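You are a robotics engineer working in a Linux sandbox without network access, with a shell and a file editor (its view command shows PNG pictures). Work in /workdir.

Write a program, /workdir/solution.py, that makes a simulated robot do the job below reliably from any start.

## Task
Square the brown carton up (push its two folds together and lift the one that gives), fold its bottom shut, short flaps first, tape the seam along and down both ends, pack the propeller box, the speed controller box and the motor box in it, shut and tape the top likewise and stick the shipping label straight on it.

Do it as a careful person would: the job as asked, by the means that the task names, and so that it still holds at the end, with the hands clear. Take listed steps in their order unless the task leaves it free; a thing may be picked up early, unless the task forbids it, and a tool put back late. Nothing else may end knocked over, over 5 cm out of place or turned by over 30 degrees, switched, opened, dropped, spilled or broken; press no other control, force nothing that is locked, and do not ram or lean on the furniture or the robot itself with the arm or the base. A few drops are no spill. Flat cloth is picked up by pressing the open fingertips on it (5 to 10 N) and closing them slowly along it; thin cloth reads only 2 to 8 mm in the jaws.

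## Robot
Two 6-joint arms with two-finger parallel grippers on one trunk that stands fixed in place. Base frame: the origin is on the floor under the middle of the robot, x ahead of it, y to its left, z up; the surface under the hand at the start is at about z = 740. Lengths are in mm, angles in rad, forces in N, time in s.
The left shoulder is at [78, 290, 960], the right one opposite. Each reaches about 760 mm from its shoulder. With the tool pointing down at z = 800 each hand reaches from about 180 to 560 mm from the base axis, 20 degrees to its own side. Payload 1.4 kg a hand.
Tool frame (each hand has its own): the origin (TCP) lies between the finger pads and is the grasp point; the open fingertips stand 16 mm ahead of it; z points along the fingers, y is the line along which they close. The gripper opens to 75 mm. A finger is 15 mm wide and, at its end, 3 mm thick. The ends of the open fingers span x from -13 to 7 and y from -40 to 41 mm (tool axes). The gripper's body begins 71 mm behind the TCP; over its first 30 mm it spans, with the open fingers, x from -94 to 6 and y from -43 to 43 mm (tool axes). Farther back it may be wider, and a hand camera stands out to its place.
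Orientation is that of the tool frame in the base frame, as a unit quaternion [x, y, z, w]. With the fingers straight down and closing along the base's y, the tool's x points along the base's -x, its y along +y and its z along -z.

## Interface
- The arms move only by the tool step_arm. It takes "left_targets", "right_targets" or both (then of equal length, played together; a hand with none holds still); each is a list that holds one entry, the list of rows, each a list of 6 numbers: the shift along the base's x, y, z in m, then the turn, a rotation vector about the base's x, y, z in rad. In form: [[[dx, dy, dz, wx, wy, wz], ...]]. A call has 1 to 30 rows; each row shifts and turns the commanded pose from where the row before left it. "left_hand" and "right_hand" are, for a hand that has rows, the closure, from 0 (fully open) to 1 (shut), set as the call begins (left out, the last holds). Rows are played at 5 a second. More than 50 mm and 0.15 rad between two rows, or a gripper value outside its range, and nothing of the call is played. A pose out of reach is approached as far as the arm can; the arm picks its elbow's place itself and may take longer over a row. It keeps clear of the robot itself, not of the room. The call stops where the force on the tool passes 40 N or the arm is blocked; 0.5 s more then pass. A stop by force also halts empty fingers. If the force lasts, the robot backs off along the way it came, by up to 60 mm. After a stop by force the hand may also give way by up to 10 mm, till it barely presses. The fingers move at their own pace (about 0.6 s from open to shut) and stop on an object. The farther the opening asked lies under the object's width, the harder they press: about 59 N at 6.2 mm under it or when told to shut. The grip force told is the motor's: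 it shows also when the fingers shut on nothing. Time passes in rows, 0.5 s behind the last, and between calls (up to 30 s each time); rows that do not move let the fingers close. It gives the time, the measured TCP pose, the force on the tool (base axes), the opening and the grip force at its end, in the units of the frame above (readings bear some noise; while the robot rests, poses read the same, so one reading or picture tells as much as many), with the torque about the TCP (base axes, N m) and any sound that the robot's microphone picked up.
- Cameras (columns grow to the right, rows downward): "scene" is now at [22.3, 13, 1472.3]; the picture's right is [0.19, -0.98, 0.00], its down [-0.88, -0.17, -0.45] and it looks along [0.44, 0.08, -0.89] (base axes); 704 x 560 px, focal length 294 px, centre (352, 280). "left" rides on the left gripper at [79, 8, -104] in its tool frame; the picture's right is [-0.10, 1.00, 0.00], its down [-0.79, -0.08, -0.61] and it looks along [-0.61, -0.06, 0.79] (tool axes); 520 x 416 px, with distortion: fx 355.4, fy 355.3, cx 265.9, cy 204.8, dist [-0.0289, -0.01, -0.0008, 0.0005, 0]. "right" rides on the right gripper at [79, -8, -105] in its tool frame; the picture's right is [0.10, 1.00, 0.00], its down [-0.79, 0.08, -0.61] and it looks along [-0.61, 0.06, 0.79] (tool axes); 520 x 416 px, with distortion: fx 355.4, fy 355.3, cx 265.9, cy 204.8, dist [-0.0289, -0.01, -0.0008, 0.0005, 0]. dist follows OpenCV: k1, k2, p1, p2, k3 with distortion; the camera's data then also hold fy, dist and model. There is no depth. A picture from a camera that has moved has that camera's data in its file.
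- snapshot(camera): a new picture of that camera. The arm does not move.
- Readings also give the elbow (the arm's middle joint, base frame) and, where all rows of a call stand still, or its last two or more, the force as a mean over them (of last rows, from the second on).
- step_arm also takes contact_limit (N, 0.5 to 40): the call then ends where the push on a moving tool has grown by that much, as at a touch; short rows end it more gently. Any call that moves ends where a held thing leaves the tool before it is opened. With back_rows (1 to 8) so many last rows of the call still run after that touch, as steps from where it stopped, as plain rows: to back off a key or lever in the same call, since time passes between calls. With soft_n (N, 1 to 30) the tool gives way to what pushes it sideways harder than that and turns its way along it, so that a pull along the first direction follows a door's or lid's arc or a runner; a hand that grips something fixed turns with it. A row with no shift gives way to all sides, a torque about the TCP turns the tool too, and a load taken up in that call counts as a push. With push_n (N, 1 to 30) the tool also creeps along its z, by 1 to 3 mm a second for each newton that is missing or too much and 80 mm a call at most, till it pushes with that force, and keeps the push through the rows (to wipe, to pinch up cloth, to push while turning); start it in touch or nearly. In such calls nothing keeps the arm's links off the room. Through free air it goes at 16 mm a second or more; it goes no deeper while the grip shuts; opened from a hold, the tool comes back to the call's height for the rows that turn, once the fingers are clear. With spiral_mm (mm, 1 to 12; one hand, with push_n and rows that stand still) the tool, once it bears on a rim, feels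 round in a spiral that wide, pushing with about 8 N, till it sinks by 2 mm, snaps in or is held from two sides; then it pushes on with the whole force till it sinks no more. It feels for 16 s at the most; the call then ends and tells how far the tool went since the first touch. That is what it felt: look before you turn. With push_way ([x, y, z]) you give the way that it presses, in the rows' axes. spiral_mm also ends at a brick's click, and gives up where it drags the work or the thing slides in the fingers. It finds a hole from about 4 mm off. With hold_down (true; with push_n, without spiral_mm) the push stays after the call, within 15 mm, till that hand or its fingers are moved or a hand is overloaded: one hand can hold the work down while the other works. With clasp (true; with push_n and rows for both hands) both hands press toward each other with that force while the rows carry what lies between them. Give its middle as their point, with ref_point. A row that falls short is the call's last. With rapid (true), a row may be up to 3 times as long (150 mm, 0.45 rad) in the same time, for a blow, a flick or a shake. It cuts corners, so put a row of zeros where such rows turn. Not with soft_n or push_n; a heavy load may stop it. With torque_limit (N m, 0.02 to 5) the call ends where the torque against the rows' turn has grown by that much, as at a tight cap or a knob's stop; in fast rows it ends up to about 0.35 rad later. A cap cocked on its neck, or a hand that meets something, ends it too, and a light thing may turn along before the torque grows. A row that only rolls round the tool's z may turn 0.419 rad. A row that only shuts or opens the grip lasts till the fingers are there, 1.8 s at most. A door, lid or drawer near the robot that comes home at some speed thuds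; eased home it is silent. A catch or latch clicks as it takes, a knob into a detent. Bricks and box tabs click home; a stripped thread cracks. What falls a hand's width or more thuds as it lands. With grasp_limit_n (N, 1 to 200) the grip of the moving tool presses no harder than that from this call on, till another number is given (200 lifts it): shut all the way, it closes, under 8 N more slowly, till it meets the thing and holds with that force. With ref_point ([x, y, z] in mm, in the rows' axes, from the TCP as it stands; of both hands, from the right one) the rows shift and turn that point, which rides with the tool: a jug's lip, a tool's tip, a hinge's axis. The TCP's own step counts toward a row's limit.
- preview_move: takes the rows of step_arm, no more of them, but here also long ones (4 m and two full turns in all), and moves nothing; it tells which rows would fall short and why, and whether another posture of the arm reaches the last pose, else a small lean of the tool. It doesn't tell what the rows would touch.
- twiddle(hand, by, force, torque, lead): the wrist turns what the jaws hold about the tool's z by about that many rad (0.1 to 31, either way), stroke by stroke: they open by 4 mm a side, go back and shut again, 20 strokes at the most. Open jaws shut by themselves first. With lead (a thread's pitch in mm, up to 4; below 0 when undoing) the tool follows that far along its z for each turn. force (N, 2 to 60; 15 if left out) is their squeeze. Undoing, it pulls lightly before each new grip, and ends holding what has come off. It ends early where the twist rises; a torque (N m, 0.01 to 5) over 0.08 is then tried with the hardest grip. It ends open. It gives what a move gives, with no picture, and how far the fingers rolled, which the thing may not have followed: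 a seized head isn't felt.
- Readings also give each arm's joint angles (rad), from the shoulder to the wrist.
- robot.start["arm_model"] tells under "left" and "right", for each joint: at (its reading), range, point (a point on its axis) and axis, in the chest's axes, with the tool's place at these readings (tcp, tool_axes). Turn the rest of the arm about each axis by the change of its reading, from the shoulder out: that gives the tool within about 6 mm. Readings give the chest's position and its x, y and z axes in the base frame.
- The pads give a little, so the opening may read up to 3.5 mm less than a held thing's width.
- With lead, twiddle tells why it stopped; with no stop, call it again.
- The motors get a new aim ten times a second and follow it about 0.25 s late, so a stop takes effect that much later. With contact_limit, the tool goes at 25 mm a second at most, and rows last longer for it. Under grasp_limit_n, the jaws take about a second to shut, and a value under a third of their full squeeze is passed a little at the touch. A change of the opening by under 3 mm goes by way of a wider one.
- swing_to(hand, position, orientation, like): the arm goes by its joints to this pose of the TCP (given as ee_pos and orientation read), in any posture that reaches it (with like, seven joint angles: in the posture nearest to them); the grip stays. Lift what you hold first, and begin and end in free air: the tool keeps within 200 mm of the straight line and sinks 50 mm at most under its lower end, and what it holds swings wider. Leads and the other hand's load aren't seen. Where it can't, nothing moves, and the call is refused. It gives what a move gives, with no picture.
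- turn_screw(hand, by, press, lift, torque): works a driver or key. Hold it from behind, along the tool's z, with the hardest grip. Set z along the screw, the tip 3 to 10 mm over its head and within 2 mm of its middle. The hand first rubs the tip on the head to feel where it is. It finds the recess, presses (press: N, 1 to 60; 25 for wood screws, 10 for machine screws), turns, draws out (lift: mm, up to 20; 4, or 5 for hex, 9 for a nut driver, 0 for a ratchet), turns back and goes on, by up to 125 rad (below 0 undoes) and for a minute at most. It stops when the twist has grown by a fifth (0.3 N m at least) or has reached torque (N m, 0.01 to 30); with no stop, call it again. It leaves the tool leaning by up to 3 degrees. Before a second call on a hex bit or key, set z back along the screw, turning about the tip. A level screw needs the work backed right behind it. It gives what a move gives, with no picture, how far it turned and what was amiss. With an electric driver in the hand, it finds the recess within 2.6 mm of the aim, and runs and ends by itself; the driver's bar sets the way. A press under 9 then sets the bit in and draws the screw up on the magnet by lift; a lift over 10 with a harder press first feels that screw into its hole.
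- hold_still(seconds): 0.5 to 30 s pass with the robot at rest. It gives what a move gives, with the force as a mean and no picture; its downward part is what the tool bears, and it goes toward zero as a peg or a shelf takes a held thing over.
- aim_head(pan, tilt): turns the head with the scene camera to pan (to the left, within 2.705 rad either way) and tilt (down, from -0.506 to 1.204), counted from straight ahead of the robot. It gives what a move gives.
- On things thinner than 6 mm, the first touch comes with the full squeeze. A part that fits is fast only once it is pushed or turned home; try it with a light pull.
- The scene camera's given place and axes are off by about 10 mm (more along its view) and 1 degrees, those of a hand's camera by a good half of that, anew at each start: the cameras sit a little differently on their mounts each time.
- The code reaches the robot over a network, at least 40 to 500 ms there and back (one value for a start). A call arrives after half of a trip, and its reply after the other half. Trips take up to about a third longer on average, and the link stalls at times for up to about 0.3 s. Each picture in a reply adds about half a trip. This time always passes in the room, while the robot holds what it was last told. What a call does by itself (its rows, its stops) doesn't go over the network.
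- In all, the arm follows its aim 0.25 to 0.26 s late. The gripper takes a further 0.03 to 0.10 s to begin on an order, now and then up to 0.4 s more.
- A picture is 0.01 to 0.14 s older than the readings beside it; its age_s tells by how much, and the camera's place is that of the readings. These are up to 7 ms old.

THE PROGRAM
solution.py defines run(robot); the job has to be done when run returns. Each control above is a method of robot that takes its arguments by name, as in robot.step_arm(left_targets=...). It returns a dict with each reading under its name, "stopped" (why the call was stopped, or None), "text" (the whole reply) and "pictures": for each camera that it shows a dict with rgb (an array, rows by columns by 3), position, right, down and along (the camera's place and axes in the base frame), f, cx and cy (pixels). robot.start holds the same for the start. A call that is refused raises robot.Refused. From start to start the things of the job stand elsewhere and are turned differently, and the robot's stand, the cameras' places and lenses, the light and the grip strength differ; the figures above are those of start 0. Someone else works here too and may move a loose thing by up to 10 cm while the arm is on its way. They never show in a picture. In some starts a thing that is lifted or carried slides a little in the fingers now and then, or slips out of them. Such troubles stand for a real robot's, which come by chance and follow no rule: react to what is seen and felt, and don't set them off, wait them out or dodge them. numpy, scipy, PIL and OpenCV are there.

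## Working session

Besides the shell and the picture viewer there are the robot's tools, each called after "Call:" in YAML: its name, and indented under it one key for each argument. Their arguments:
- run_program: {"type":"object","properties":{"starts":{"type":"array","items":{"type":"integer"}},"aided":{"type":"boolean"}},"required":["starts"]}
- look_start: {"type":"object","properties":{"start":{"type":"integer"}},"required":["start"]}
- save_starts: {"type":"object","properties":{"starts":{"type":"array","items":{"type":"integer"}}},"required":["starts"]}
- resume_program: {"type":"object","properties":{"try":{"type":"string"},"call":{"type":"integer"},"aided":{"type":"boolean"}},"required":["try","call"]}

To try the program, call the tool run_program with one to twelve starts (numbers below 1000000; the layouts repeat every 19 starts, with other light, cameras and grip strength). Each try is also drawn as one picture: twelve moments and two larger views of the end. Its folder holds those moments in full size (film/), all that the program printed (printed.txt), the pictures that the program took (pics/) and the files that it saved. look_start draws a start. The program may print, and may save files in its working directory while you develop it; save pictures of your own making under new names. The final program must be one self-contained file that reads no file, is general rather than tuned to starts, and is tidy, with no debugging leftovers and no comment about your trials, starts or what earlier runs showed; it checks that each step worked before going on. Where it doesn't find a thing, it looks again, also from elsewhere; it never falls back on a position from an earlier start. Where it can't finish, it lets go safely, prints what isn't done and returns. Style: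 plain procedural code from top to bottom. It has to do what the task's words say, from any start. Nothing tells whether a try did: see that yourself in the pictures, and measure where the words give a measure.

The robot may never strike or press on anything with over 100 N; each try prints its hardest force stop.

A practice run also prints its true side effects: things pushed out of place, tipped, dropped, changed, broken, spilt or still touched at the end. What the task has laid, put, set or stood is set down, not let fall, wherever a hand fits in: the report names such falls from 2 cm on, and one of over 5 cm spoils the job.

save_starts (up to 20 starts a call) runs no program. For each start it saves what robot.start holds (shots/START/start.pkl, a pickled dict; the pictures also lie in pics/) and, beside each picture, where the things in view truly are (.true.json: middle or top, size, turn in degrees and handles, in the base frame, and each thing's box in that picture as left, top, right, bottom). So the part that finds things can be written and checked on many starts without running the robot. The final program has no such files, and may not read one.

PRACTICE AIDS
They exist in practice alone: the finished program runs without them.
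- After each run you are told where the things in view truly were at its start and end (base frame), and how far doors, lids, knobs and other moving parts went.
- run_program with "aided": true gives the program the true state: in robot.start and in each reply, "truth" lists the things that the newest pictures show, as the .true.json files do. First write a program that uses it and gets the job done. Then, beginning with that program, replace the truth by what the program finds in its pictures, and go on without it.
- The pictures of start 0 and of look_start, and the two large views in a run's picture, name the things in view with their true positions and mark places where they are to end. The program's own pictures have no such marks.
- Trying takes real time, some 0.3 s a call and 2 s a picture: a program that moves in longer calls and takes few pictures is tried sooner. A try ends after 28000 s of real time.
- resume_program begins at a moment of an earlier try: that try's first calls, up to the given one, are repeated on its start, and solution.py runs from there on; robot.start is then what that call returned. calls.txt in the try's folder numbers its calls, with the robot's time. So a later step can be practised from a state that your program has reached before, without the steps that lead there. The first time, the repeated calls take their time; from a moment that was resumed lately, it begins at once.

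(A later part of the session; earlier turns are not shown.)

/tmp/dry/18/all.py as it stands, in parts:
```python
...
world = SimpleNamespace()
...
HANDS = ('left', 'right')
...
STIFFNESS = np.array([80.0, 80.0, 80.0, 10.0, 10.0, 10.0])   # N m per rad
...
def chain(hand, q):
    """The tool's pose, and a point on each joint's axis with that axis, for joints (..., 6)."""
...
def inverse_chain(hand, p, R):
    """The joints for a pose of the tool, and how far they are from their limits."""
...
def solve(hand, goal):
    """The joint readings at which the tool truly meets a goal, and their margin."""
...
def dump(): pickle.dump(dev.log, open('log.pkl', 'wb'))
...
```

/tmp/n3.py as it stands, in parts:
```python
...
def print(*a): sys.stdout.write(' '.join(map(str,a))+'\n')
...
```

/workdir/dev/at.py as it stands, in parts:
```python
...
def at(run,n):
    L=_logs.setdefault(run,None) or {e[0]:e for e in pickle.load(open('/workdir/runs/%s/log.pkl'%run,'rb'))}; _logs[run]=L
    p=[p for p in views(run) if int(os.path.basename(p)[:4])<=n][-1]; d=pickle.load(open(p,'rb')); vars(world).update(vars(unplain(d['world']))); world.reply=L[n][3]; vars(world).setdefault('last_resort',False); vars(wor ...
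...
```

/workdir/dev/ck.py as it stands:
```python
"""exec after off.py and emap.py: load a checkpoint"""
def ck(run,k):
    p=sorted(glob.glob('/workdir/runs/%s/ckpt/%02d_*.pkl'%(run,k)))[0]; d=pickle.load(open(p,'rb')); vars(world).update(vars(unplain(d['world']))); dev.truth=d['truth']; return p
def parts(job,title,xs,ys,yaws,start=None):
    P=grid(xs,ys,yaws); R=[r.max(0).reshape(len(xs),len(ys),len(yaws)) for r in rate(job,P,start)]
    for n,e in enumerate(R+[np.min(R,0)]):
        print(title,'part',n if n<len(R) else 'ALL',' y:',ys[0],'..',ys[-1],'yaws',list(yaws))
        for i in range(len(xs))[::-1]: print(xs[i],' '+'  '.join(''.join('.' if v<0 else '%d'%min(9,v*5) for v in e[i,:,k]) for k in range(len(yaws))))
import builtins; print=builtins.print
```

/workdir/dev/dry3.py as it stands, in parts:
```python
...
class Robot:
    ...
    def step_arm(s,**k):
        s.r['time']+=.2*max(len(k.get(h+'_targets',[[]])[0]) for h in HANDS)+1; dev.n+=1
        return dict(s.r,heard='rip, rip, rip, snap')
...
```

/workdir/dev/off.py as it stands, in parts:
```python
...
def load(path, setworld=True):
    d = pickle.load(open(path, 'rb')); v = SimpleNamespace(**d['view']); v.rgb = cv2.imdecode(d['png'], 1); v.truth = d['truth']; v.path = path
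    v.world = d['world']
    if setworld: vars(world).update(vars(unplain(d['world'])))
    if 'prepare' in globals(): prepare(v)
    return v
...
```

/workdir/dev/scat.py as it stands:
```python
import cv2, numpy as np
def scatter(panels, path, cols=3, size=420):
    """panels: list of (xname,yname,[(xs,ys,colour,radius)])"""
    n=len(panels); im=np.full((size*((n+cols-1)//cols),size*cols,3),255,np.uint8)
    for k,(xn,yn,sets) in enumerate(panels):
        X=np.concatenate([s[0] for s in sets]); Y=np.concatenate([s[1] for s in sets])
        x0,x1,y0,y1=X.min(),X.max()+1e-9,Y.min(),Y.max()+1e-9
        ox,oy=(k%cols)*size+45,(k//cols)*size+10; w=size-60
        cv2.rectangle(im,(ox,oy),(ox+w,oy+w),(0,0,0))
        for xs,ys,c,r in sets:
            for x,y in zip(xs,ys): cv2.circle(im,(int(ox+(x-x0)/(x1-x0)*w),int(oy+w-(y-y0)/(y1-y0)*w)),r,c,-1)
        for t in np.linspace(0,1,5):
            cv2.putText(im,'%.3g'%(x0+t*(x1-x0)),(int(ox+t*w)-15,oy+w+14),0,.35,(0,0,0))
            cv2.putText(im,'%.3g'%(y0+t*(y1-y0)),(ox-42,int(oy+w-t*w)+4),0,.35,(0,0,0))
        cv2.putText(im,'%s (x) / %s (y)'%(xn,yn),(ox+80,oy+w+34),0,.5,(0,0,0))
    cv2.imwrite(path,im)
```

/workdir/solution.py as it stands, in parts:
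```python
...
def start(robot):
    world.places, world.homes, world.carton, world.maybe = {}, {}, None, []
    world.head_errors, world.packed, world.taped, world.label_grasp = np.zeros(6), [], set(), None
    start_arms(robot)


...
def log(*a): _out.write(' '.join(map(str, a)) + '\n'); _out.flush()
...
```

View /tmp/blk.png

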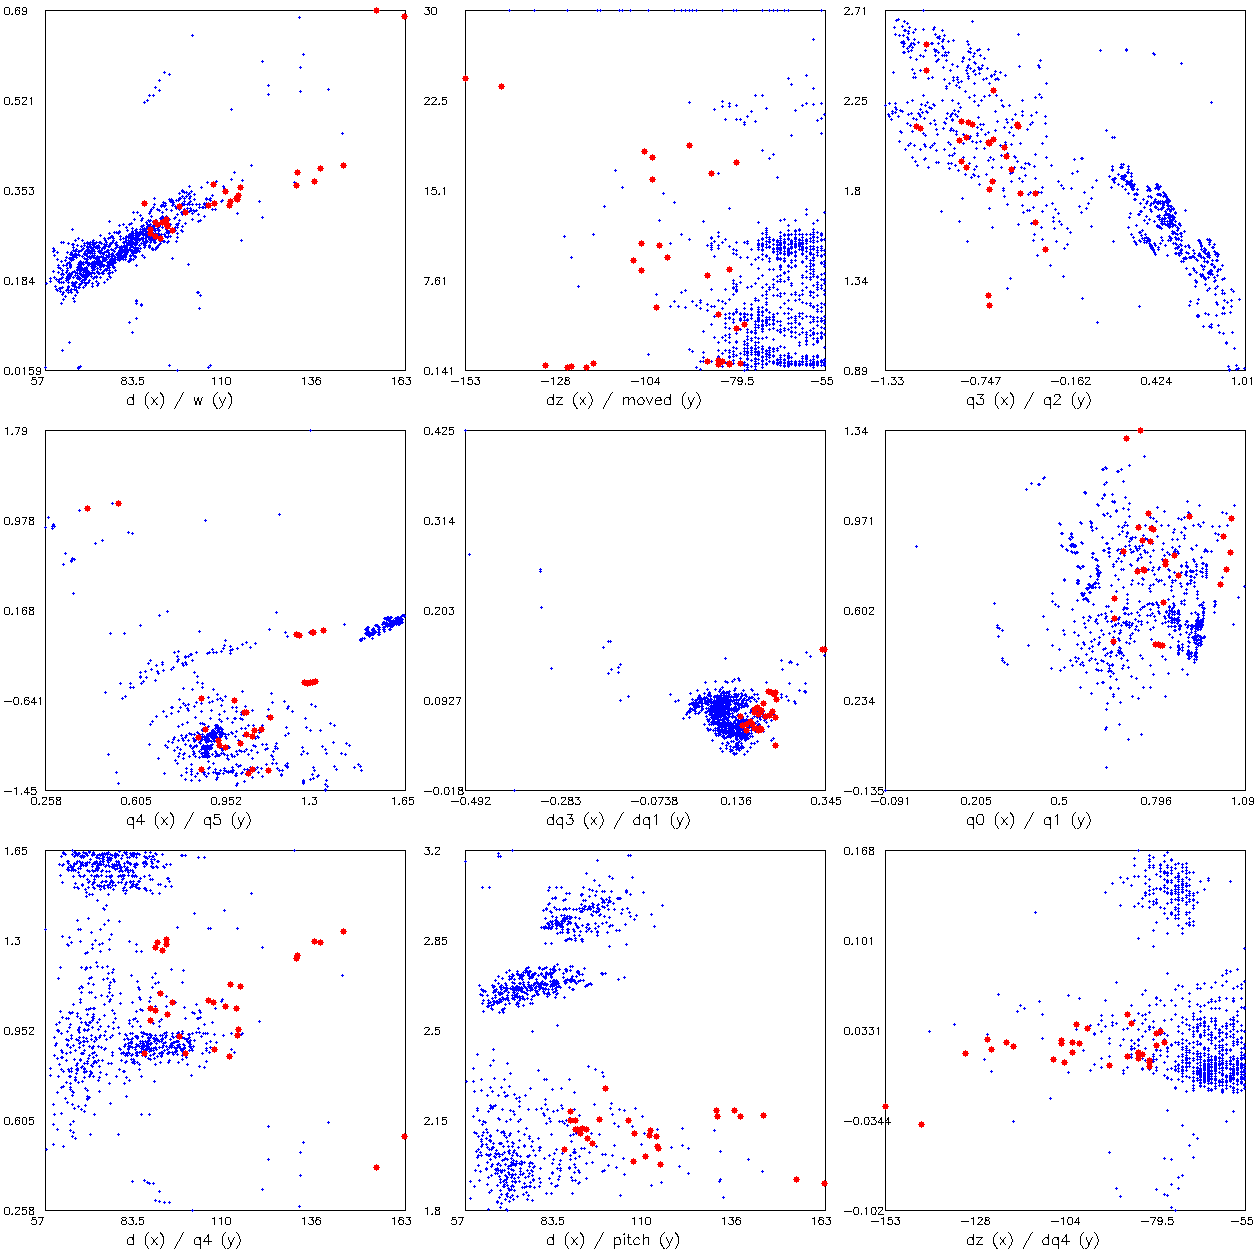

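```bash
cd /workdir && cat > /tmp/n5.py <<'E'
import pickle,numpy as np
from numpy.linalg import norm
o1={(o[0],o[1]):o for o in pickle.load(open('/tmp/offs.pkl','rb')) if o[2]=='left'}
out=pickle.load(open('/tmp/offs2.pkl','rb'))
R=[]
for o in out:
    a=o1.get((o[0],o[1]))
    if a is not None and not o[2]: R.append((np.abs(o[4]).max(),o[0],o[1],o[4].round(2).tolist(),round(a[3]),round(a[5]),a[7],a[9].tolist()))
R.sort(reverse=True)
for r in R[:70]: print('%.3f'%r[0],*r[1:])
print(np.histogram([r[0] for r in R if r[1]>'057'],bins=np.arange(.08,.24,.01)))
E
python3 /tmp/n5.py
```

```text
0.492 044_start10 232 [0.09, 0.42, 0.07, -0.49, 0.0, 0.1] 106 35 10 [0.6, 0.9, 1.5]
0.491 044_start10 233 [0.09, 0.42, 0.07, -0.49, 0.0, 0.09] 105 1 5 [1.1, 0.5, 2.5]
0.481 044_start10 234 [0.08, 0.27, 0.18, -0.48, 0.01, 0.07] 96 70 8 [-1.5, -1.5, -3.2]
0.387 044_start10 237 [0.03, -0.02, 0.39, -0.38, 0.01, 0.05] 93 207 22 [-1.2, -1.4, -2.7]
0.345 048_start1 541 [0.04, 0.15, 0.09, 0.34, -0.04, 0.1] 132 11 12 [0.8, 5.7, 21.0]
0.316 044_start10 221 [0.05, 0.25, 0.07, -0.32, -0.0, 0.06] 67 1 5 [0.7, 0.5, 2.4]
0.316 044_start10 220 [0.05, 0.25, 0.07, -0.32, 0.0, 0.06] 68 36 10 [0.5, 0.5, 2.3]
0.314 044_start10 230 [0.06, 0.21, 0.11, -0.31, -0.01, 0.05] 67 233 22 [-0.7, 0.4, 1.3]
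0.312 048_start1 561 [0.03, 0.15, 0.07, 0.31, 0.01, 0.09] 133 11 8 [-2.7, 9.5, 20.1]
0.303 048_start8 515 [0.03, 0.15, 0.07, 0.3, 0.0, 0.06] 132 9 9 [-0.6, 6.7, 20.0]
0.300 044_start8 206 [0.03, 0.11, 0.08, 0.3, -0.09, 0.14] 100 11 12 [2.2, 4.1, 21.2]
0.300 044_start8 297 [0.02, 0.1, 0.07, 0.3, -0.09, 0.07] 91 5 12 [1.2, 5.0, 21.7]
0.300 044_start8 236 [0.02, 0.1, 0.08, 0.3, -0.08, 0.09] 92 5 12 [0.5, 4.7, 21.1]
0.298 044_start8 327 [0.02, 0.1, 0.08, 0.3, -0.08, 0.08] 94 6 12 [1.8, 5.2, 21.5]
0.292 044_start10 222 [0.04, 0.13, 0.13, -0.29, 0.0, 0.04] 57 69 8 [-1.2, -1.5, -2.8]
0.286 044_start8 267 [0.02, 0.1, 0.07, 0.29, -0.08, 0.08] 89 5 12 [1.2, 4.3, 21.7]
0.282 048_start1 560 [0.02, 0.14, 0.05, 0.28, 0.05, 0.09] 123 73 30 [-5.3, 11.1, 18.7]
0.277 044_start8 266 [0.01, 0.09, 0.07, 0.28, -0.05, 0.08] 86 96 30 [0.0, 3.3, 18.9]
0.274 044_start8 296 [0.01, 0.09, 0.07, 0.27, -0.06, 0.09] 87 98 30 [0.6, 5.0, 19.3]
0.267 048_start1 540 [0.03, 0.14, 0.08, 0.27, 0.03, 0.11] 121 92 30 [-0.8, 5.3, 20.7]
0.265 048_start8 549 [0.02, 0.14, 0.06, 0.26, 0.04, 0.09] 140 79 30 [-4.3, 10.6, 17.4]
0.263 044_start17 253 [-0.01, 0.11, 0.04, 0.26, -0.02, 0.12] 112 53 30 [-4.6, 4.0, 11.9]
0.262 048_start8 514 [0.02, 0.14, 0.07, 0.26, 0.05, 0.07] 123 81 30 [-4.1, 8.5, 20.0]
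0.260 044_start8 326 [0.02, 0.09, 0.08, 0.26, -0.05, 0.1] 89 100 30 [-0.1, 5.1, 18.7]
0.256 050_start0 183 [-0.0, 0.1, 0.05, 0.26, 0.04, -0.06] 118 15 14 [-4.6, 6.2, 23.5]
0.248 053_start54 592 [0.02, 0.14, 0.04, 0.11, 0.12, -0.25] 115 17 7 [-4.3, 12.5, 31.3]
0.247 044_start17 266 [-0.02, 0.13, 0.06, 0.25, 0.03, 0.03] 145 30 30 [-2.1, -0.6, 13.7]
0.244 044_start8 205 [0.02, 0.1, 0.08, 0.24, -0.04, 0.12] 91 101 30 [0.2, 3.4, 18.4]
0.243 044_start8 235 [0.02, 0.1, 0.08, 0.24, -0.05, 0.12] 88 100 30 [0.6, 3.9, 18.3]
0.243 048_start8 534 [0.02, 0.14, 0.07, 0.24, 0.03, 0.09] 132 82 30 [-1.8, 7.2, 17.1]
0.227 044_start17 252 [0.0, 0.07, 0.05, 0.23, 0.03, 0.03] 110 6 6 [-3.1, 3.1, 7.5]
0.225 051_start54 185 [0.01, 0.05, 0.04, 0.23, 0.04, 0.03] 89 22 13 [2.5, 1.7, 9.1]
0.220 044_start17 228 [-0.0, 0.04, 0.02, 0.22, 0.02, 0.01] 76 7 6 [-1.6, 1.7, 5.5]
0.220 044_start17 240 [-0.0, 0.07, 0.04, 0.22, 0.03, 0.02] 94 5 6 [-0.8, 1.6, 7.8]
0.213 048_start8 213 [0.01, 0.06, 0.04, 0.21, 0.03, 0.04] 89 16 8 [1.1, 2.3, 10.7]
0.210 051_start45 219 [0.01, 0.11, 0.05, 0.21, 0.05, -0.11] 120 14 13 [-1.3, 9.7, 26.5]
0.209 048_start1 297 [0.01, 0.07, 0.05, 0.21, 0.02, 0.04] 97 11 8 [1.6, -1.7, 10.4]
0.209 051_start42 523 [0.0, 0.07, 0.03, 0.21, 0.02, 0.02] 101 6 6 [-2.8, 4.0, 10.3]
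0.206 048_start7 327 [0.01, 0.07, 0.04, 0.21, 0.04, 0.02] 101 51 30 [0.7, 3.0, 10.3]
0.204 050_start8 486 [0.0, 0.07, 0.04, 0.2, 0.01, 0.02] 102 37 29 [1.7, -0.5, 10.1]
0.203 048_start1 559 [0.0, 0.08, 0.06, 0.2, 0.03, -0.01] 109 6 6 [-0.7, 0.9, 14.0]
0.202 051_start42 551 [0.0, 0.08, 0.04, 0.2, 0.02, 0.02] 109 15 10 [-1.8, 2.0, 11.9]
0.201 051_start48 220 [0.02, 0.05, 0.04, 0.2, 0.04, 0.03] 89 22 13 [1.3, 1.9, 10.2]
0.200 051_start42 233 [0.01, 0.06, 0.04, 0.2, 0.03, 0.03] 84 21 13 [1.7, 2.7, 11.3]
0.199 050_start1 474 [0.0, 0.07, 0.05, 0.2, 0.0, 0.02] 104 11 8 [2.0, -2.8, 9.4]
0.198 051_start57 185 [0.01, 0.05, 0.04, 0.2, 0.03, 0.03] 83 21 13 [3.4, 1.9, 9.9]
0.195 048_start1 296 [0.01, 0.07, 0.05, 0.2, 0.04, 0.03] 97 56 30 [1.3, 0.6, 10.9]
0.193 050_start1 473 [0.0, 0.07, 0.05, 0.19, 0.01, 0.01] 104 51 30 [3.9, -3.3, 8.8]
0.193 051_start54 184 [0.01, 0.05, 0.05, 0.19, 0.05, 0.01] 88 22 13 [1.6, 2.1, 10.6]
0.193 051_start56 246 [0.01, 0.06, 0.04, 0.19, 0.04, 0.03] 88 22 13 [-0.5, 2.5, 11.0]
0.192 050_start8 193 [0.01, 0.06, 0.03, 0.19, 0.03, 0.03] 85 10 8 [0.4, 3.4, 10.4]
0.191 051_start42 549 [0.0, 0.08, 0.04, 0.19, 0.04, 0.02] 100 5 6 [-2.6, 2.2, 9.4]
0.191 051_start48 577 [0.0, 0.06, 0.03, 0.19, 0.01, 0.02] 83 21 13 [-0.5, 2.8, 11.2]
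0.190 050_start1 199 [0.01, 0.06, 0.05, 0.19, 0.05, 0.03] 88 10 8 [0.0, 0.9, 10.0]
0.189 044_start17 265 [0.01, 0.09, 0.08, 0.19, 0.06, 0.05] 130 7 6 [-1.8, 1.2, 8.9]
0.189 050_start16 578 [0.0, 0.07, 0.04, 0.19, 0.03, 0.02] 98 5 6 [0.1, 0.6, 8.5]
0.188 050_start16 539 [0.0, 0.07, 0.03, 0.19, 0.03, 0.02] 97 6 6 [-1.4, 3.0, 8.5]
0.188 061_start108 213 [0.0, 0.04, 0.02, 0.19, 0.0, 0.02] 73 10 7 [2.6, 0.4, 7.9]
0.187 050_start1 198 [0.02, 0.06, 0.05, 0.19, 0.06, 0.02] 88 57 30 [0.5, 1.8, 10.9]
0.187 057_start58 218 [0.02, 0.1, 0.05, 0.19, 0.06, -0.1] 103 13 7 [-3.0, 8.4, 24.3]
0.186 048_start8 548 [0.0, 0.09, 0.04, 0.19, 0.04, 0.0] 107 5 6 [-5.1, 8.8, 12.6]
0.186 051_start54 568 [0.0, 0.08, 0.04, 0.19, 0.04, 0.02] 102 5 6 [0.8, 0.5, 10.2]
0.186 050_start16 223 [0.01, 0.08, 0.04, 0.19, 0.04, 0.02] 98 11 8 [1.7, 4.7, 10.5]
0.184 051_start54 594 [0.0, 0.08, 0.04, 0.18, 0.04, 0.02] 104 5 6 [0.8, 0.3, 10.9]
0.184 050_start8 192 [0.01, 0.06, 0.04, 0.18, 0.04, 0.02] 86 50 30 [0.0, 4.0, 10.7]
0.182 051_start44 219 [0.01, 0.05, 0.04, 0.18, 0.04, 0.01] 80 22 13 [1.2, 1.5, 9.9]
0.182 057_start51 207 [0.01, 0.04, 0.04, 0.18, 0.01, 0.03] 78 10 7 [1.9, 0.4, 8.7]
0.182 051_start42 550 [0.01, 0.08, 0.05, 0.18, 0.03, 0.01] 106 14 10 [-0.2, 1.9, 11.9]
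0.181 048_start1 539 [0.01, 0.07, 0.04, 0.18, 0.06, -0.0] 85 5 6 [0.0, 0.4, 13.9]
0.181 057_start51 265 [-0.0, 0.09, 0.06, 0.18, 0.14, 0.0] 99 1 7 [1.7, -3.0, 15.2]
(array([81, 84, 78, 64, 64, 83, 67, 84, 32,  8,  5,  0,  0,  0,  0]), array([0.08, 0.09, 0.1 , 0.11, 0.12, 0.13, 0.14, 0.15, 0.16, 0.17, 0.18,
       0.19, 0.2 , 0.21, 0.22, 0.23]))
```

```bash
cd /workdir && python3 - <<'E'
import pickle,numpy as np
L={e[0]:e for e in pickle.load(open('/workdir/runs/064_start124/log.pkl','rb'))}
for n in (229,233,245,246): print(n,{k:(np.round(v,4).tolist() if 'targets' in k else v) for k,v in L[n][2].items()})
rows=np.array(L[246][2]['left_targets'][0])
open('/workdir/solution.py','w').write('''
import numpy as np
ROWS=np.array(%r)
def run(robot):
    total=ROWS.sum(0)
    def go(rows,tag):
        r=robot.step_arm(left_targets=[np.array(rows).tolist()])
        print(tag,r['time'],r['left_ee_pos'],r['left_ft_force'],r['left_moment'],r['left_joint angles'],r['stopped'])
        return r['stopped']
    print('start',robot.start['left_ee_pos'],robot.start['left_joint angles'])
    for k in range(1,15):
        if go([total/10],'A %%d'%%k): break
    else:
        go([-total/10]*14,'back')
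    for k in range(1,15):
        if go([total/10,0*total,0*total,0*total,0*total,0*total,0*total,0*total],'B %%d'%%k): break
    else:
        go([-total/10]*14,'back')
    if not go([total/20]*28,'C'):
        go([-total/10]*14,'back')
    if not go([total/5]*7,'D'):
        go([-total/10]*14,'back')
    if not go([total/3]*3,'E'):
        go([0*total]*10,'E rest')
        go([-total/10]*10,'back')
''' % rows.tolist())
E
tail -5 runs/064_start124/calls.txt; sed -n 243,247p runs/064_start124/calls.txt | cut -c1-150
```

```text
229 {'left_targets': [[[-0.0049, 0.0053, -0.0185, 0.0434, 0.0492, 0.0083], [-0.0055, 0.0058, -0.0179, 0.0434, 0.0483, 0.0082], [-0.0057, 0.006, -0.0167, 0.0416, 0.0449, 0.008], [-0.0055, 0.0059, -0.0154, 0.0384, 0.04, 0.0078], [0.0, 0.0, 0.0, 0.0, 0.0, 0.0]]]}
233 {'left_targets': [[[-0.0015, 0.0001, -0.0027, 0.0043, -0.0319, -0.0076], [-0.0016, 0.0002, -0.0039, 0.006, -0.0303, -0.0077], [-0.0017, 0.0003, -0.0051, 0.0076, -0.0288, -0.0079], [-0.0019, 0.0007, -0.0074, 0.0106, -0.0259, -0.0082], [-0.0017, 0.0005, -0.0056, 0.0081, -0.0283, -0.0085], [-0.0011, -0.0002, -0.0017, 0.0025, -0.0336, -0.0086], [0.0, 0.0, 0.0, 0.0, 0.0, 0.0]]]}
245 {'left_targets': [[[0.0, 0.0, 0.0, 0.0, 0.0, 0.0], [0.0, 0.0, 0.0, 0.0, 0.0, 0.0], [0.0, 0.0, 0.0, 0.0, 0.0, 0.0], [0.0, 0.0, 0.0, 0.0, 0.0, 0.0], [0.0, 0.0, 0.0, 0.0, 0.0, 0.0]]], 'left_hand': 1.0, 'grasp_limit_n': 200}
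246 {'left_targets': [[[-0.0061, 0.0066, -0.0206, 0.0479, 0.0497, 0.0027], [-0.0068, 0.0072, -0.0197, 0.0475, 0.049, 0.0028], [-0.0073, 0.0078, -0.0188, 0.0471, 0.0483, 0.003], [-0.0079, 0.0084, -0.0178, 0.0467, 0.0475, 0.0032], [0.0, 0.0, 0.0, 0.0, 0.0, 0.0]]]}
294 685.7 s step_arm
295 685.8 s snapshot
296 688.4 s step_arm
297 690.2 s step_arm
298 692.3 s step_arm
243 580.9 s snapshot
244 583.5 s step_arm
245 585.3 s step_arm
246 587.5 s step_arm
247 589.1 s step_arm
```

Call:
resume_program:
  try: "064_start124"
  call: 245

```text
start 124: the program ran to its end; ended at 628 s after 23 calls; force stops 0; side effects: spares carton back bottom is still touched; picture: runs/065_start124/film.png
truly, at the start (base frame, mm): brown carton middle [347.0, -216.0, 742.0], turned -97.0 degrees; propeller box middle [369.0, 12.0, 754.0], turned -87.0 degrees; brown carton inside top [305.0, -210.0, 813.0], turned -97.0 degrees; speed controller box middle [240.0, 165.0, 753.0], turned 73.0 degrees; motor box middle [291.0, 59.0, 761.0], turned 96.0 degrees; shipping label middle [466.0, 9.0, 815.0], turned -77.0 degrees; brown carton left wall middle [351.0, -181.0, 748.0], turned to 2.0 degrees (shut 90.0, open 0.0); brown carton left bottom flap middle [272.0, -171.0, 748.0], turned to 0.0 degrees (shut 90.0, open 0.0); brown carton front bottom flap middle [263.0, -205.0, 742.0], turned to 0.0 degrees (shut 90.0, open 0.0); brown carton back wall middle [329.0, -355.0, 751.0], turned to 178.0 degrees (shut 90.0, open 0.0); brown carton back bottom flap middle [245.0, -344.0, 751.0], turned to 0.0 degrees (shut 90.0, open 0.0); brown carton left top flap middle [430.0, -191.0, 748.0], turned to 0.0 degrees (shut 90.0, open 0.0); brown carton front top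 flap middle [430.0, -227.0, 742.0], turned to 0.0 degrees (shut 90.0, open 0.0); brown carton back top flap middle [412.0, -365.0, 751.0], turned to 0.0 degrees (shut 90.0, open 0.0); label feeder middle [498.0, 16.0, 777.0], turned -77.0 degrees; carton leaflet middle [709.0, -178.0, 873.0], turned -90.0 degrees
truly, at the end (base frame, mm): brown carton middle [327.0, -241.0, 860.0], turned -68.0 degrees; propeller box middle [405.0, 125.0, 754.0], turned 180.0 degrees; speed controller box middle [240.0, 165.0, 753.0], turned 73.0 degrees; motor box middle [334.0, 227.0, 761.0], turned 100.0 degrees; shipping label middle [466.0, 9.0, 815.0], turned -77.0 degrees; brown carton left bottom flap middle [367.0, -149.0, 905.0], turned to 88.2 degrees (shut 90.0, open 0.0); brown carton back bottom flap middle [448.0, -194.0, 941.0], turned to 22.7 degrees (shut 90.0, open 0.0); brown carton left wall middle [354.0, -116.0, 859.0], turned to 89.1 degrees (shut 90.0, open 0.0); brown carton back wall middle [461.0, -189.0, 860.0], turned to 90.9 degrees (shut 90.0, open 0.0); brown carton front bottom flap middle [348.0, -232.0, 935.0], turned to 40.3 degrees (shut 90.0, open 0.0); brown carton right bottom flap middle [421.0, -281.0, 907.0], turned to 86.9 degrees (shut 90.0, open 0.0); brown carton left top flap middle [354.0, -116.0, 779.0], turned to 0.0 degrees (shut 90.0, open 0.0); brown carton back top flap middle [461.0, -190.0, 776.0], turned to 0.9 degrees (shut 90.0, open 0.0); brown carton right wall middle [434.0, -314.0, 861.0], turned to 89.1 degrees (shut 90.0, open 0.0); brown carton front top flap middle [328.0, -241.0, 776.0], turned to 1.4 degrees (shut 90.0, open 0.0); label feeder middle [498.0, 16.0, 777.0], turned -77.0 degrees
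truly, parts that move: brown carton left wall turns from 90 (shut) to 0 (open) degrees: 2 at the start, 2 to 135 on the way, 89.1 at the end; brown carton left bottom flap turns from 90 (shut) to 0 (open) degrees: 0 at the start, 0 to 146 on the way, 88.2 at the end; brown carton front bottom flap turns from 90 (shut) to 0 (open) degrees: 0 at the start, -1.5 to 72.7 on the way, 40.3 at the end; brown carton back wall turns from 90 (shut) to 0 (open) degrees: 178 at the start, 45 to 178 on the way, 90.9 at the end; brown carton back bottom flap turns from 90 (shut) to 0 (open) degrees: 0 at the start, -1.5 to 47.1 on the way, 22.7 at the end; brown carton left top flap turns from 90 (shut) to 0 (open) degrees: 0 at the start, 0 to 0 on the way, 0 at the end; brown carton front top flap turns from 90 (shut) to 0 (open) degrees: 0 at the start, -0.3 to 2.8 on the way, 1.4 at the end; brown carton back top flap turns from 90 (shut) to 0 (open) degrees: 0 at the start, 0 to 1.8 on the way, 0.9 at the end
, -0.02, -0.11] [0.794, 0.403, 0.0, 2.08, -0.644, 1.244, -0.504] None
A 8 591.9 [415.2, -108.5, 944.2] [1.1, -0.2, 6.7] [-0.18, -0.14, -0.18] [0.794, 0.405, 0.0, 2.08, -0.642, 1.246, -0.504] None
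A 9 592.7 [415.0, -108.5, 944.0] [1.9, -0.6, 8.1] [0.01, -0.02, -0.11] [0.794, 0.405, 0.0, 2.082, -0.644, 1.246, -0.504] None
A 10 594.0 [415.6, -108.9, 946.3] [0.0, 0.3, 0.6] [0.35, 0.2, 0.03] [0.794, 0.403, 0.0, 2.08, -0.649, 1.244, -0.504] stopped in row 1 (left hand): the arm was blocked; the commanded pose is now the measured one
B 1 596.3 [415.6, -108.8, 946.5] [0.9, 0.0, 1.6] [0.08, 0.03, -0.02] [0.794, 0.403, 0.0, 2.08, -0.649, 1.244, -0.504] None
B 2 598.5 [415.9, -108.4, 946.2] [1.5, -2.0, 2.5] [0.15, 0.11, -0.06] [0.792, 0.403, 0.0, 2.082, -0.649, 1.244, -0.504] None
B 3 600.7 [415.5, -108.6, 945.9] [2.3, -1.4, 1.5] [0.03, 0.07, -0.07] [0.794, 0.403, 0.0, 2.082, -0.649, 1.246, -0.504] None
B 4 602.9 [415.4, -108.1, 945.8] [3.9, -3.1, 1.4] [-0.03, 0.05, -0.06] [0.794, 0.401, 0.0, 2.082, -0.648, 1.246, -0.504] None
B 5 605.1 [415.1, -107.8, 945.4] [3.4, -2.6, 4.1] [0.08, 0.06, -0.01] [0.794, 0.401, 0.0, 2.087, -0.654, 1.248, -0.504] None
B 6 607.4 [415.0, -107.4, 945.1] [2.2, -3.1, 4.1] [-0.04, 0.01, -0.02] [0.794, 0.401, 0.0, 2.087, -0.654, 1.248, -0.506] None
B 7 609.6 [415.8, -106.7, 944.8] [3.5, -2.7, 3.4] [-0.01, -0.07, 0.01] [0.792, 0.401, 0.0, 2.089, -0.654, 1.248, -0.506] None
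B 8 611.8 [415.0, -107.3, 944.5] [3.4, -2.4, 4.2] [-0.13, -0.09, -0.06] [0.794, 0.401, 0.0, 2.089, -0.653, 1.25, -0.506] None
B 9 614.0 [415.0, -107.2, 944.1] [2.3, -2.9, 6.4] [-0.07, 0.0, -0.02] [0.794, 0.401, 0.0, 2.089, -0.653, 1.25, -0.506] None
B 10 616.9 [415.2, -108.0, 946.3] [-0.2, 0.3, 0.9] [0.19, 0.13, -0.01] [0.794, 0.401, 0.0, 2.089, -0.66, 1.248, -0.504] stopped in row 8 (left hand): the arm was blocked; the commanded pose is now the measured one
C 623.6 [415.1, -106.7, 946.2] [0.6, -0.3, 1.1] [0.21, 0.15, 0.02] [0.794, 0.4, 0.0, 2.096, -0.67, 1.25, -0.506] stopped in row 28 (left hand): the arm was blocked; the commanded pose is now the measured one
D 626.1 [415.8, -106.9, 946.1] [0.1, 0.1, 1.6] [0.28, 0.15, 0.05] [0.792, 0.401, 0.0, 2.094, -0.67, 1.25, -0.511] stopped in row 7 (left hand): the arm was blocked; the commanded pose is now the measured one
E 627.8 [415.0, -107.6, 946.1] [-0.8, 1.0, 0.6] [0.3, 0.19, -0.01] [0.796, 0.401, 0.0, 2.098, -0.674, 1.253, -0.511] stopped in row 3 (left hand): the arm was blocked; the commanded pose is now the measured one
```

```bash
cd /workdir && cat runs/065_start124/printed.txt | head -12; cat > /tmp/n6.py <<'E'
import pickle,numpy as np
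from numpy.linalg import norm
exec(open('/workdir/dev/scat.py').read())
O=[o for o in pickle.load(open('/tmp/offs.pkl','rb')) if not o[6] and 40<o[3]<200]
d=np.array([o[3] for o in O]); w=np.array([o[4] for o in O]); F=np.array([norm(o[9]) for o in O]); dz=np.array([o[8][2] for o in O]); mv=np.array([o[5] for o in O])
Fd=np.array([-o[9]@o[8]/norm(o[8]) for o in O])
B=[o for o in pickle.load(open('/tmp/offs.pkl','rb')) if 'blocked' in o[6]]
bd=np.array([o[3] for o in B]); bw=np.array([o[4] for o in B]); bz=np.array([o[8][2] for o in B])
scatter([('F','d',[(F,d,(255,0,0),1)]),('F','w',[(F,w,(255,0,0),1)]),('Fd','d',[(Fd,d,(255,0,0),1)]),('F','dz',[(F,dz,(255,0,0),1)]),('d','dz',[(d,dz,(255,0,0),1),(bd,bz,(0,0,255),2)]),('d','w',[(d,w,(255,0,0),1),(bd,bw,(0,0,255),2)])],'/tmp/blk.png')
E
python3 /tmp/n6.py
```

```text
start [415.5, -109.2, 946.6] [0.792, 0.403, 0.0, 2.079, -0.649, 1.241, -0.503]
A 1 586.2 [415.5, -109.1, 946.4] [-1.8, 2.6, 1.4] [-0.13, -0.13, -0.1] [0.792, 0.403, 0.0, 2.079, -0.648, 1.241, -0.504] None
A 2 587.0 [415.4, -109.0, 946.1] [-0.1, 2.2, 1.2] [-0.1, -0.13, -0.1] [0.794, 0.403, 0.0, 2.08, -0.648, 1.243, -0.504] None
A 3 587.8 [415.2, -109.1, 945.8] [1.6, 1.1, 3.3] [-0.08, -0.02, -0.17] [0.794, 0.403, 0.0, 2.08, -0.646, 1.243, -0.504] None
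A 4 588.6 [415.1, -109.0, 945.5] [0.6, 0.0, 2.8] [-0.11, -0.07, -0.15] [0.794, 0.403, 0.0, 2.08, -0.646, 1.243, -0.504] None
A 5 589.4 [415.3, -108.8, 945.4] [1.4, 0.5, 3.1] [-0.14, -0.11, -0.17] [0.794, 0.403, 0.0, 2.08, -0.644, 1.243, -0.504] None
A 6 590.2 [415.2, -108.7, 945.2] [2.6, 0.3, 4.5] [-0.21, -0.16, -0.25] [0.794, 0.403, 0.0, 2.08, -0.644, 1.244, -0.504] None
A 7 591.1 [415.2, -108.6, 944.6] [2.7, -0.8, 4.9] [0.11, -0.02, -0.11] [0.794, 0.403, 0.0, 2.08, -0.644, 1.244, -0.504] None
A 8 591.9 [415.2, -108.5, 944.2] [1.1, -0.2, 6.7] [-0.18, -0.14, -0.18] [0.794, 0.405, 0.0, 2.08, -0.642, 1.246, -0.504] None
A 9 592.7 [415.0, -108.5, 944.0] [1.9, -0.6, 8.1] [0.01, -0.02, -0.11] [0.794, 0.405, 0.0, 2.082, -0.644, 1.246, -0.504] None
A 10 594.0 [415.6, -108.9, 946.3] [0.0, 0.3, 0.6] [0.35, 0.2, 0.03] [0.794, 0.403, 0.0, 2.08, -0.649, 1.244, -0.504] stopped in row 1 (left hand): the arm was blocked; the commanded pose is now the measured one
B 1 596.3 [415.6, -108.8, 946.5] [0.9, 0.0, 1.6] [0.08, 0.03, -0.02] [0.794, 0.403, 0.0, 2.08, -0.649, 1.244, -0.504] None
```

View /tmp/blk.png

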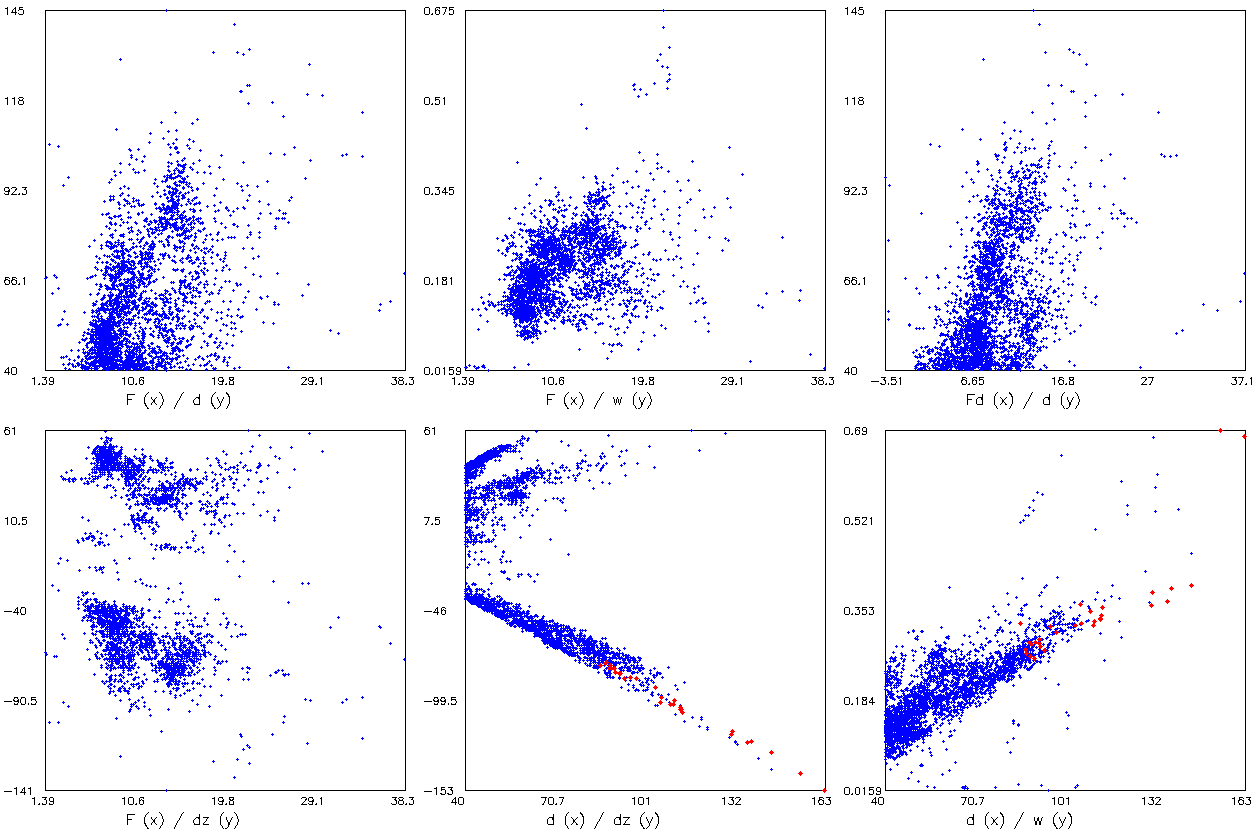

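```bash
cd /workdir && cat > /tmp/n7.py <<'E'
exec(open('/workdir/dev/at.py').read()); exec(open('/workdir/dev/scat.py').read())
import sys,glob
from scipy.spatial.transform import Rotation as Ro
def print(*a): sys.stdout.write(' '.join(map(str,a))+'\n')
at('064_start124',233)
for h in HANDS: world.arms[h].errors=np.zeros(24)
out=[]
for f in sorted(glob.glob('/workdir/runs/0[4-6]*_start*/log.pkl')):
    try: L=pickle.load(open(f,'rb'))
    except Exception as e: continue
    if not L or isinstance(L[0][0],str) or L[0][0]>5: continue
    cmd={}; bad=set()
    for e in L:
        n,name,args,r=e[:4]
        if name=='snapshot' or 'left_ee_pos' not in r: continue
        meas={h:(np.array(r[h+'_ee_pos'],float),Ro.from_quat(r[h+'_orientation'])) for h in('left','right')}
        if not cmd: cmd=dict(meas); continue
        if name=='swing_to':
            cmd[args['hand']]=(np.array(args['position']),Ro.from_quat(args['orientation'])); bad.discard(args['hand'])
        if name=='step_arm':
            st=r.get('stopped') or ''
            k=None
            if 'in row' in st: k=int(st.split('in row')[1].split()[0].strip(':'))
            for h in('left','right'):
                if any(kk.startswith(h+' hand out of reach') for kk in r): bad.add(h)
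                if h+'_targets' in args:
                    p,R=cmd[h]
                    rows=np.array(args[h+'_targets'][0])
                    for row in rows[:k]:
                        p=p+row[:3]*1000; R=Ro.from_rotvec(row[3:])*R
                    cmd[h]=(p,R)
                    d=p-meas[h][0]
                    if norm(d)>55 and h not in bad and (not st or ('blocked' in st and h in st)):
                        qa=inverse_chain(h,p,R.as_matrix())[0]; qm=np.array(r[h+'_joint angles'])[[0,1,3,4,5,6]]
                        P,RR,pts,ax=chain(h,qm)
                        J=np.c_[np.cross(ax,(P-pts)/1000),ax]
                        tau=STIFFNESS*(qa-qm)
                        W=np.linalg.solve(J,tau); F3=np.linalg.lstsq(J[:,:3],tau,rcond=None)[0]
                        out.append(dict(run=f.split('/')[-2],n=n,h=h,b=bool(st),d=norm(d),dv=d,w=norm((R*meas[h][1].inv()).as_rotvec()),F=norm(W[:3]),F3=norm(F3),M=norm(W[3:]),dq=qa-qm,Fr=norm(r[h+'_ft_force']),both=len([1 for x in args if 'targets' in x]),Fd=W[:3]@d/norm(d)))
            if st: cmd=dict(meas)
pickle.dump(out,open('/tmp/offs3.pkl','wb'))
G={'d':lambda o:o['d'],'F':lambda o:o['F'],'F3':lambda o:o['F3'],'Fd':lambda o:o['Fd'],'w':lambda o:o['w'],'dqmax':lambda o:np.abs(o['dq']).max(),'M':lambda o:o['M'],'dq1':lambda o:o['dq'][1],'dq3':lambda o:o['dq'][3]}
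scatter([(x,y,[([G[x](o) for o in out if o['b']==b],[G[y](o) for o in out if o['b']==b],c,s) for b,c,s in((False,(255,0,0),1),(True,(0,0,255),2))]) for x,y in [('F','d'),('F3','d'),('Fd','d'),('F','dqmax'),('F3','w'),('dq1','dq3')]],'/tmp/blk.png')
E
python3 /tmp/n7.py
```

```text
(no output)
```

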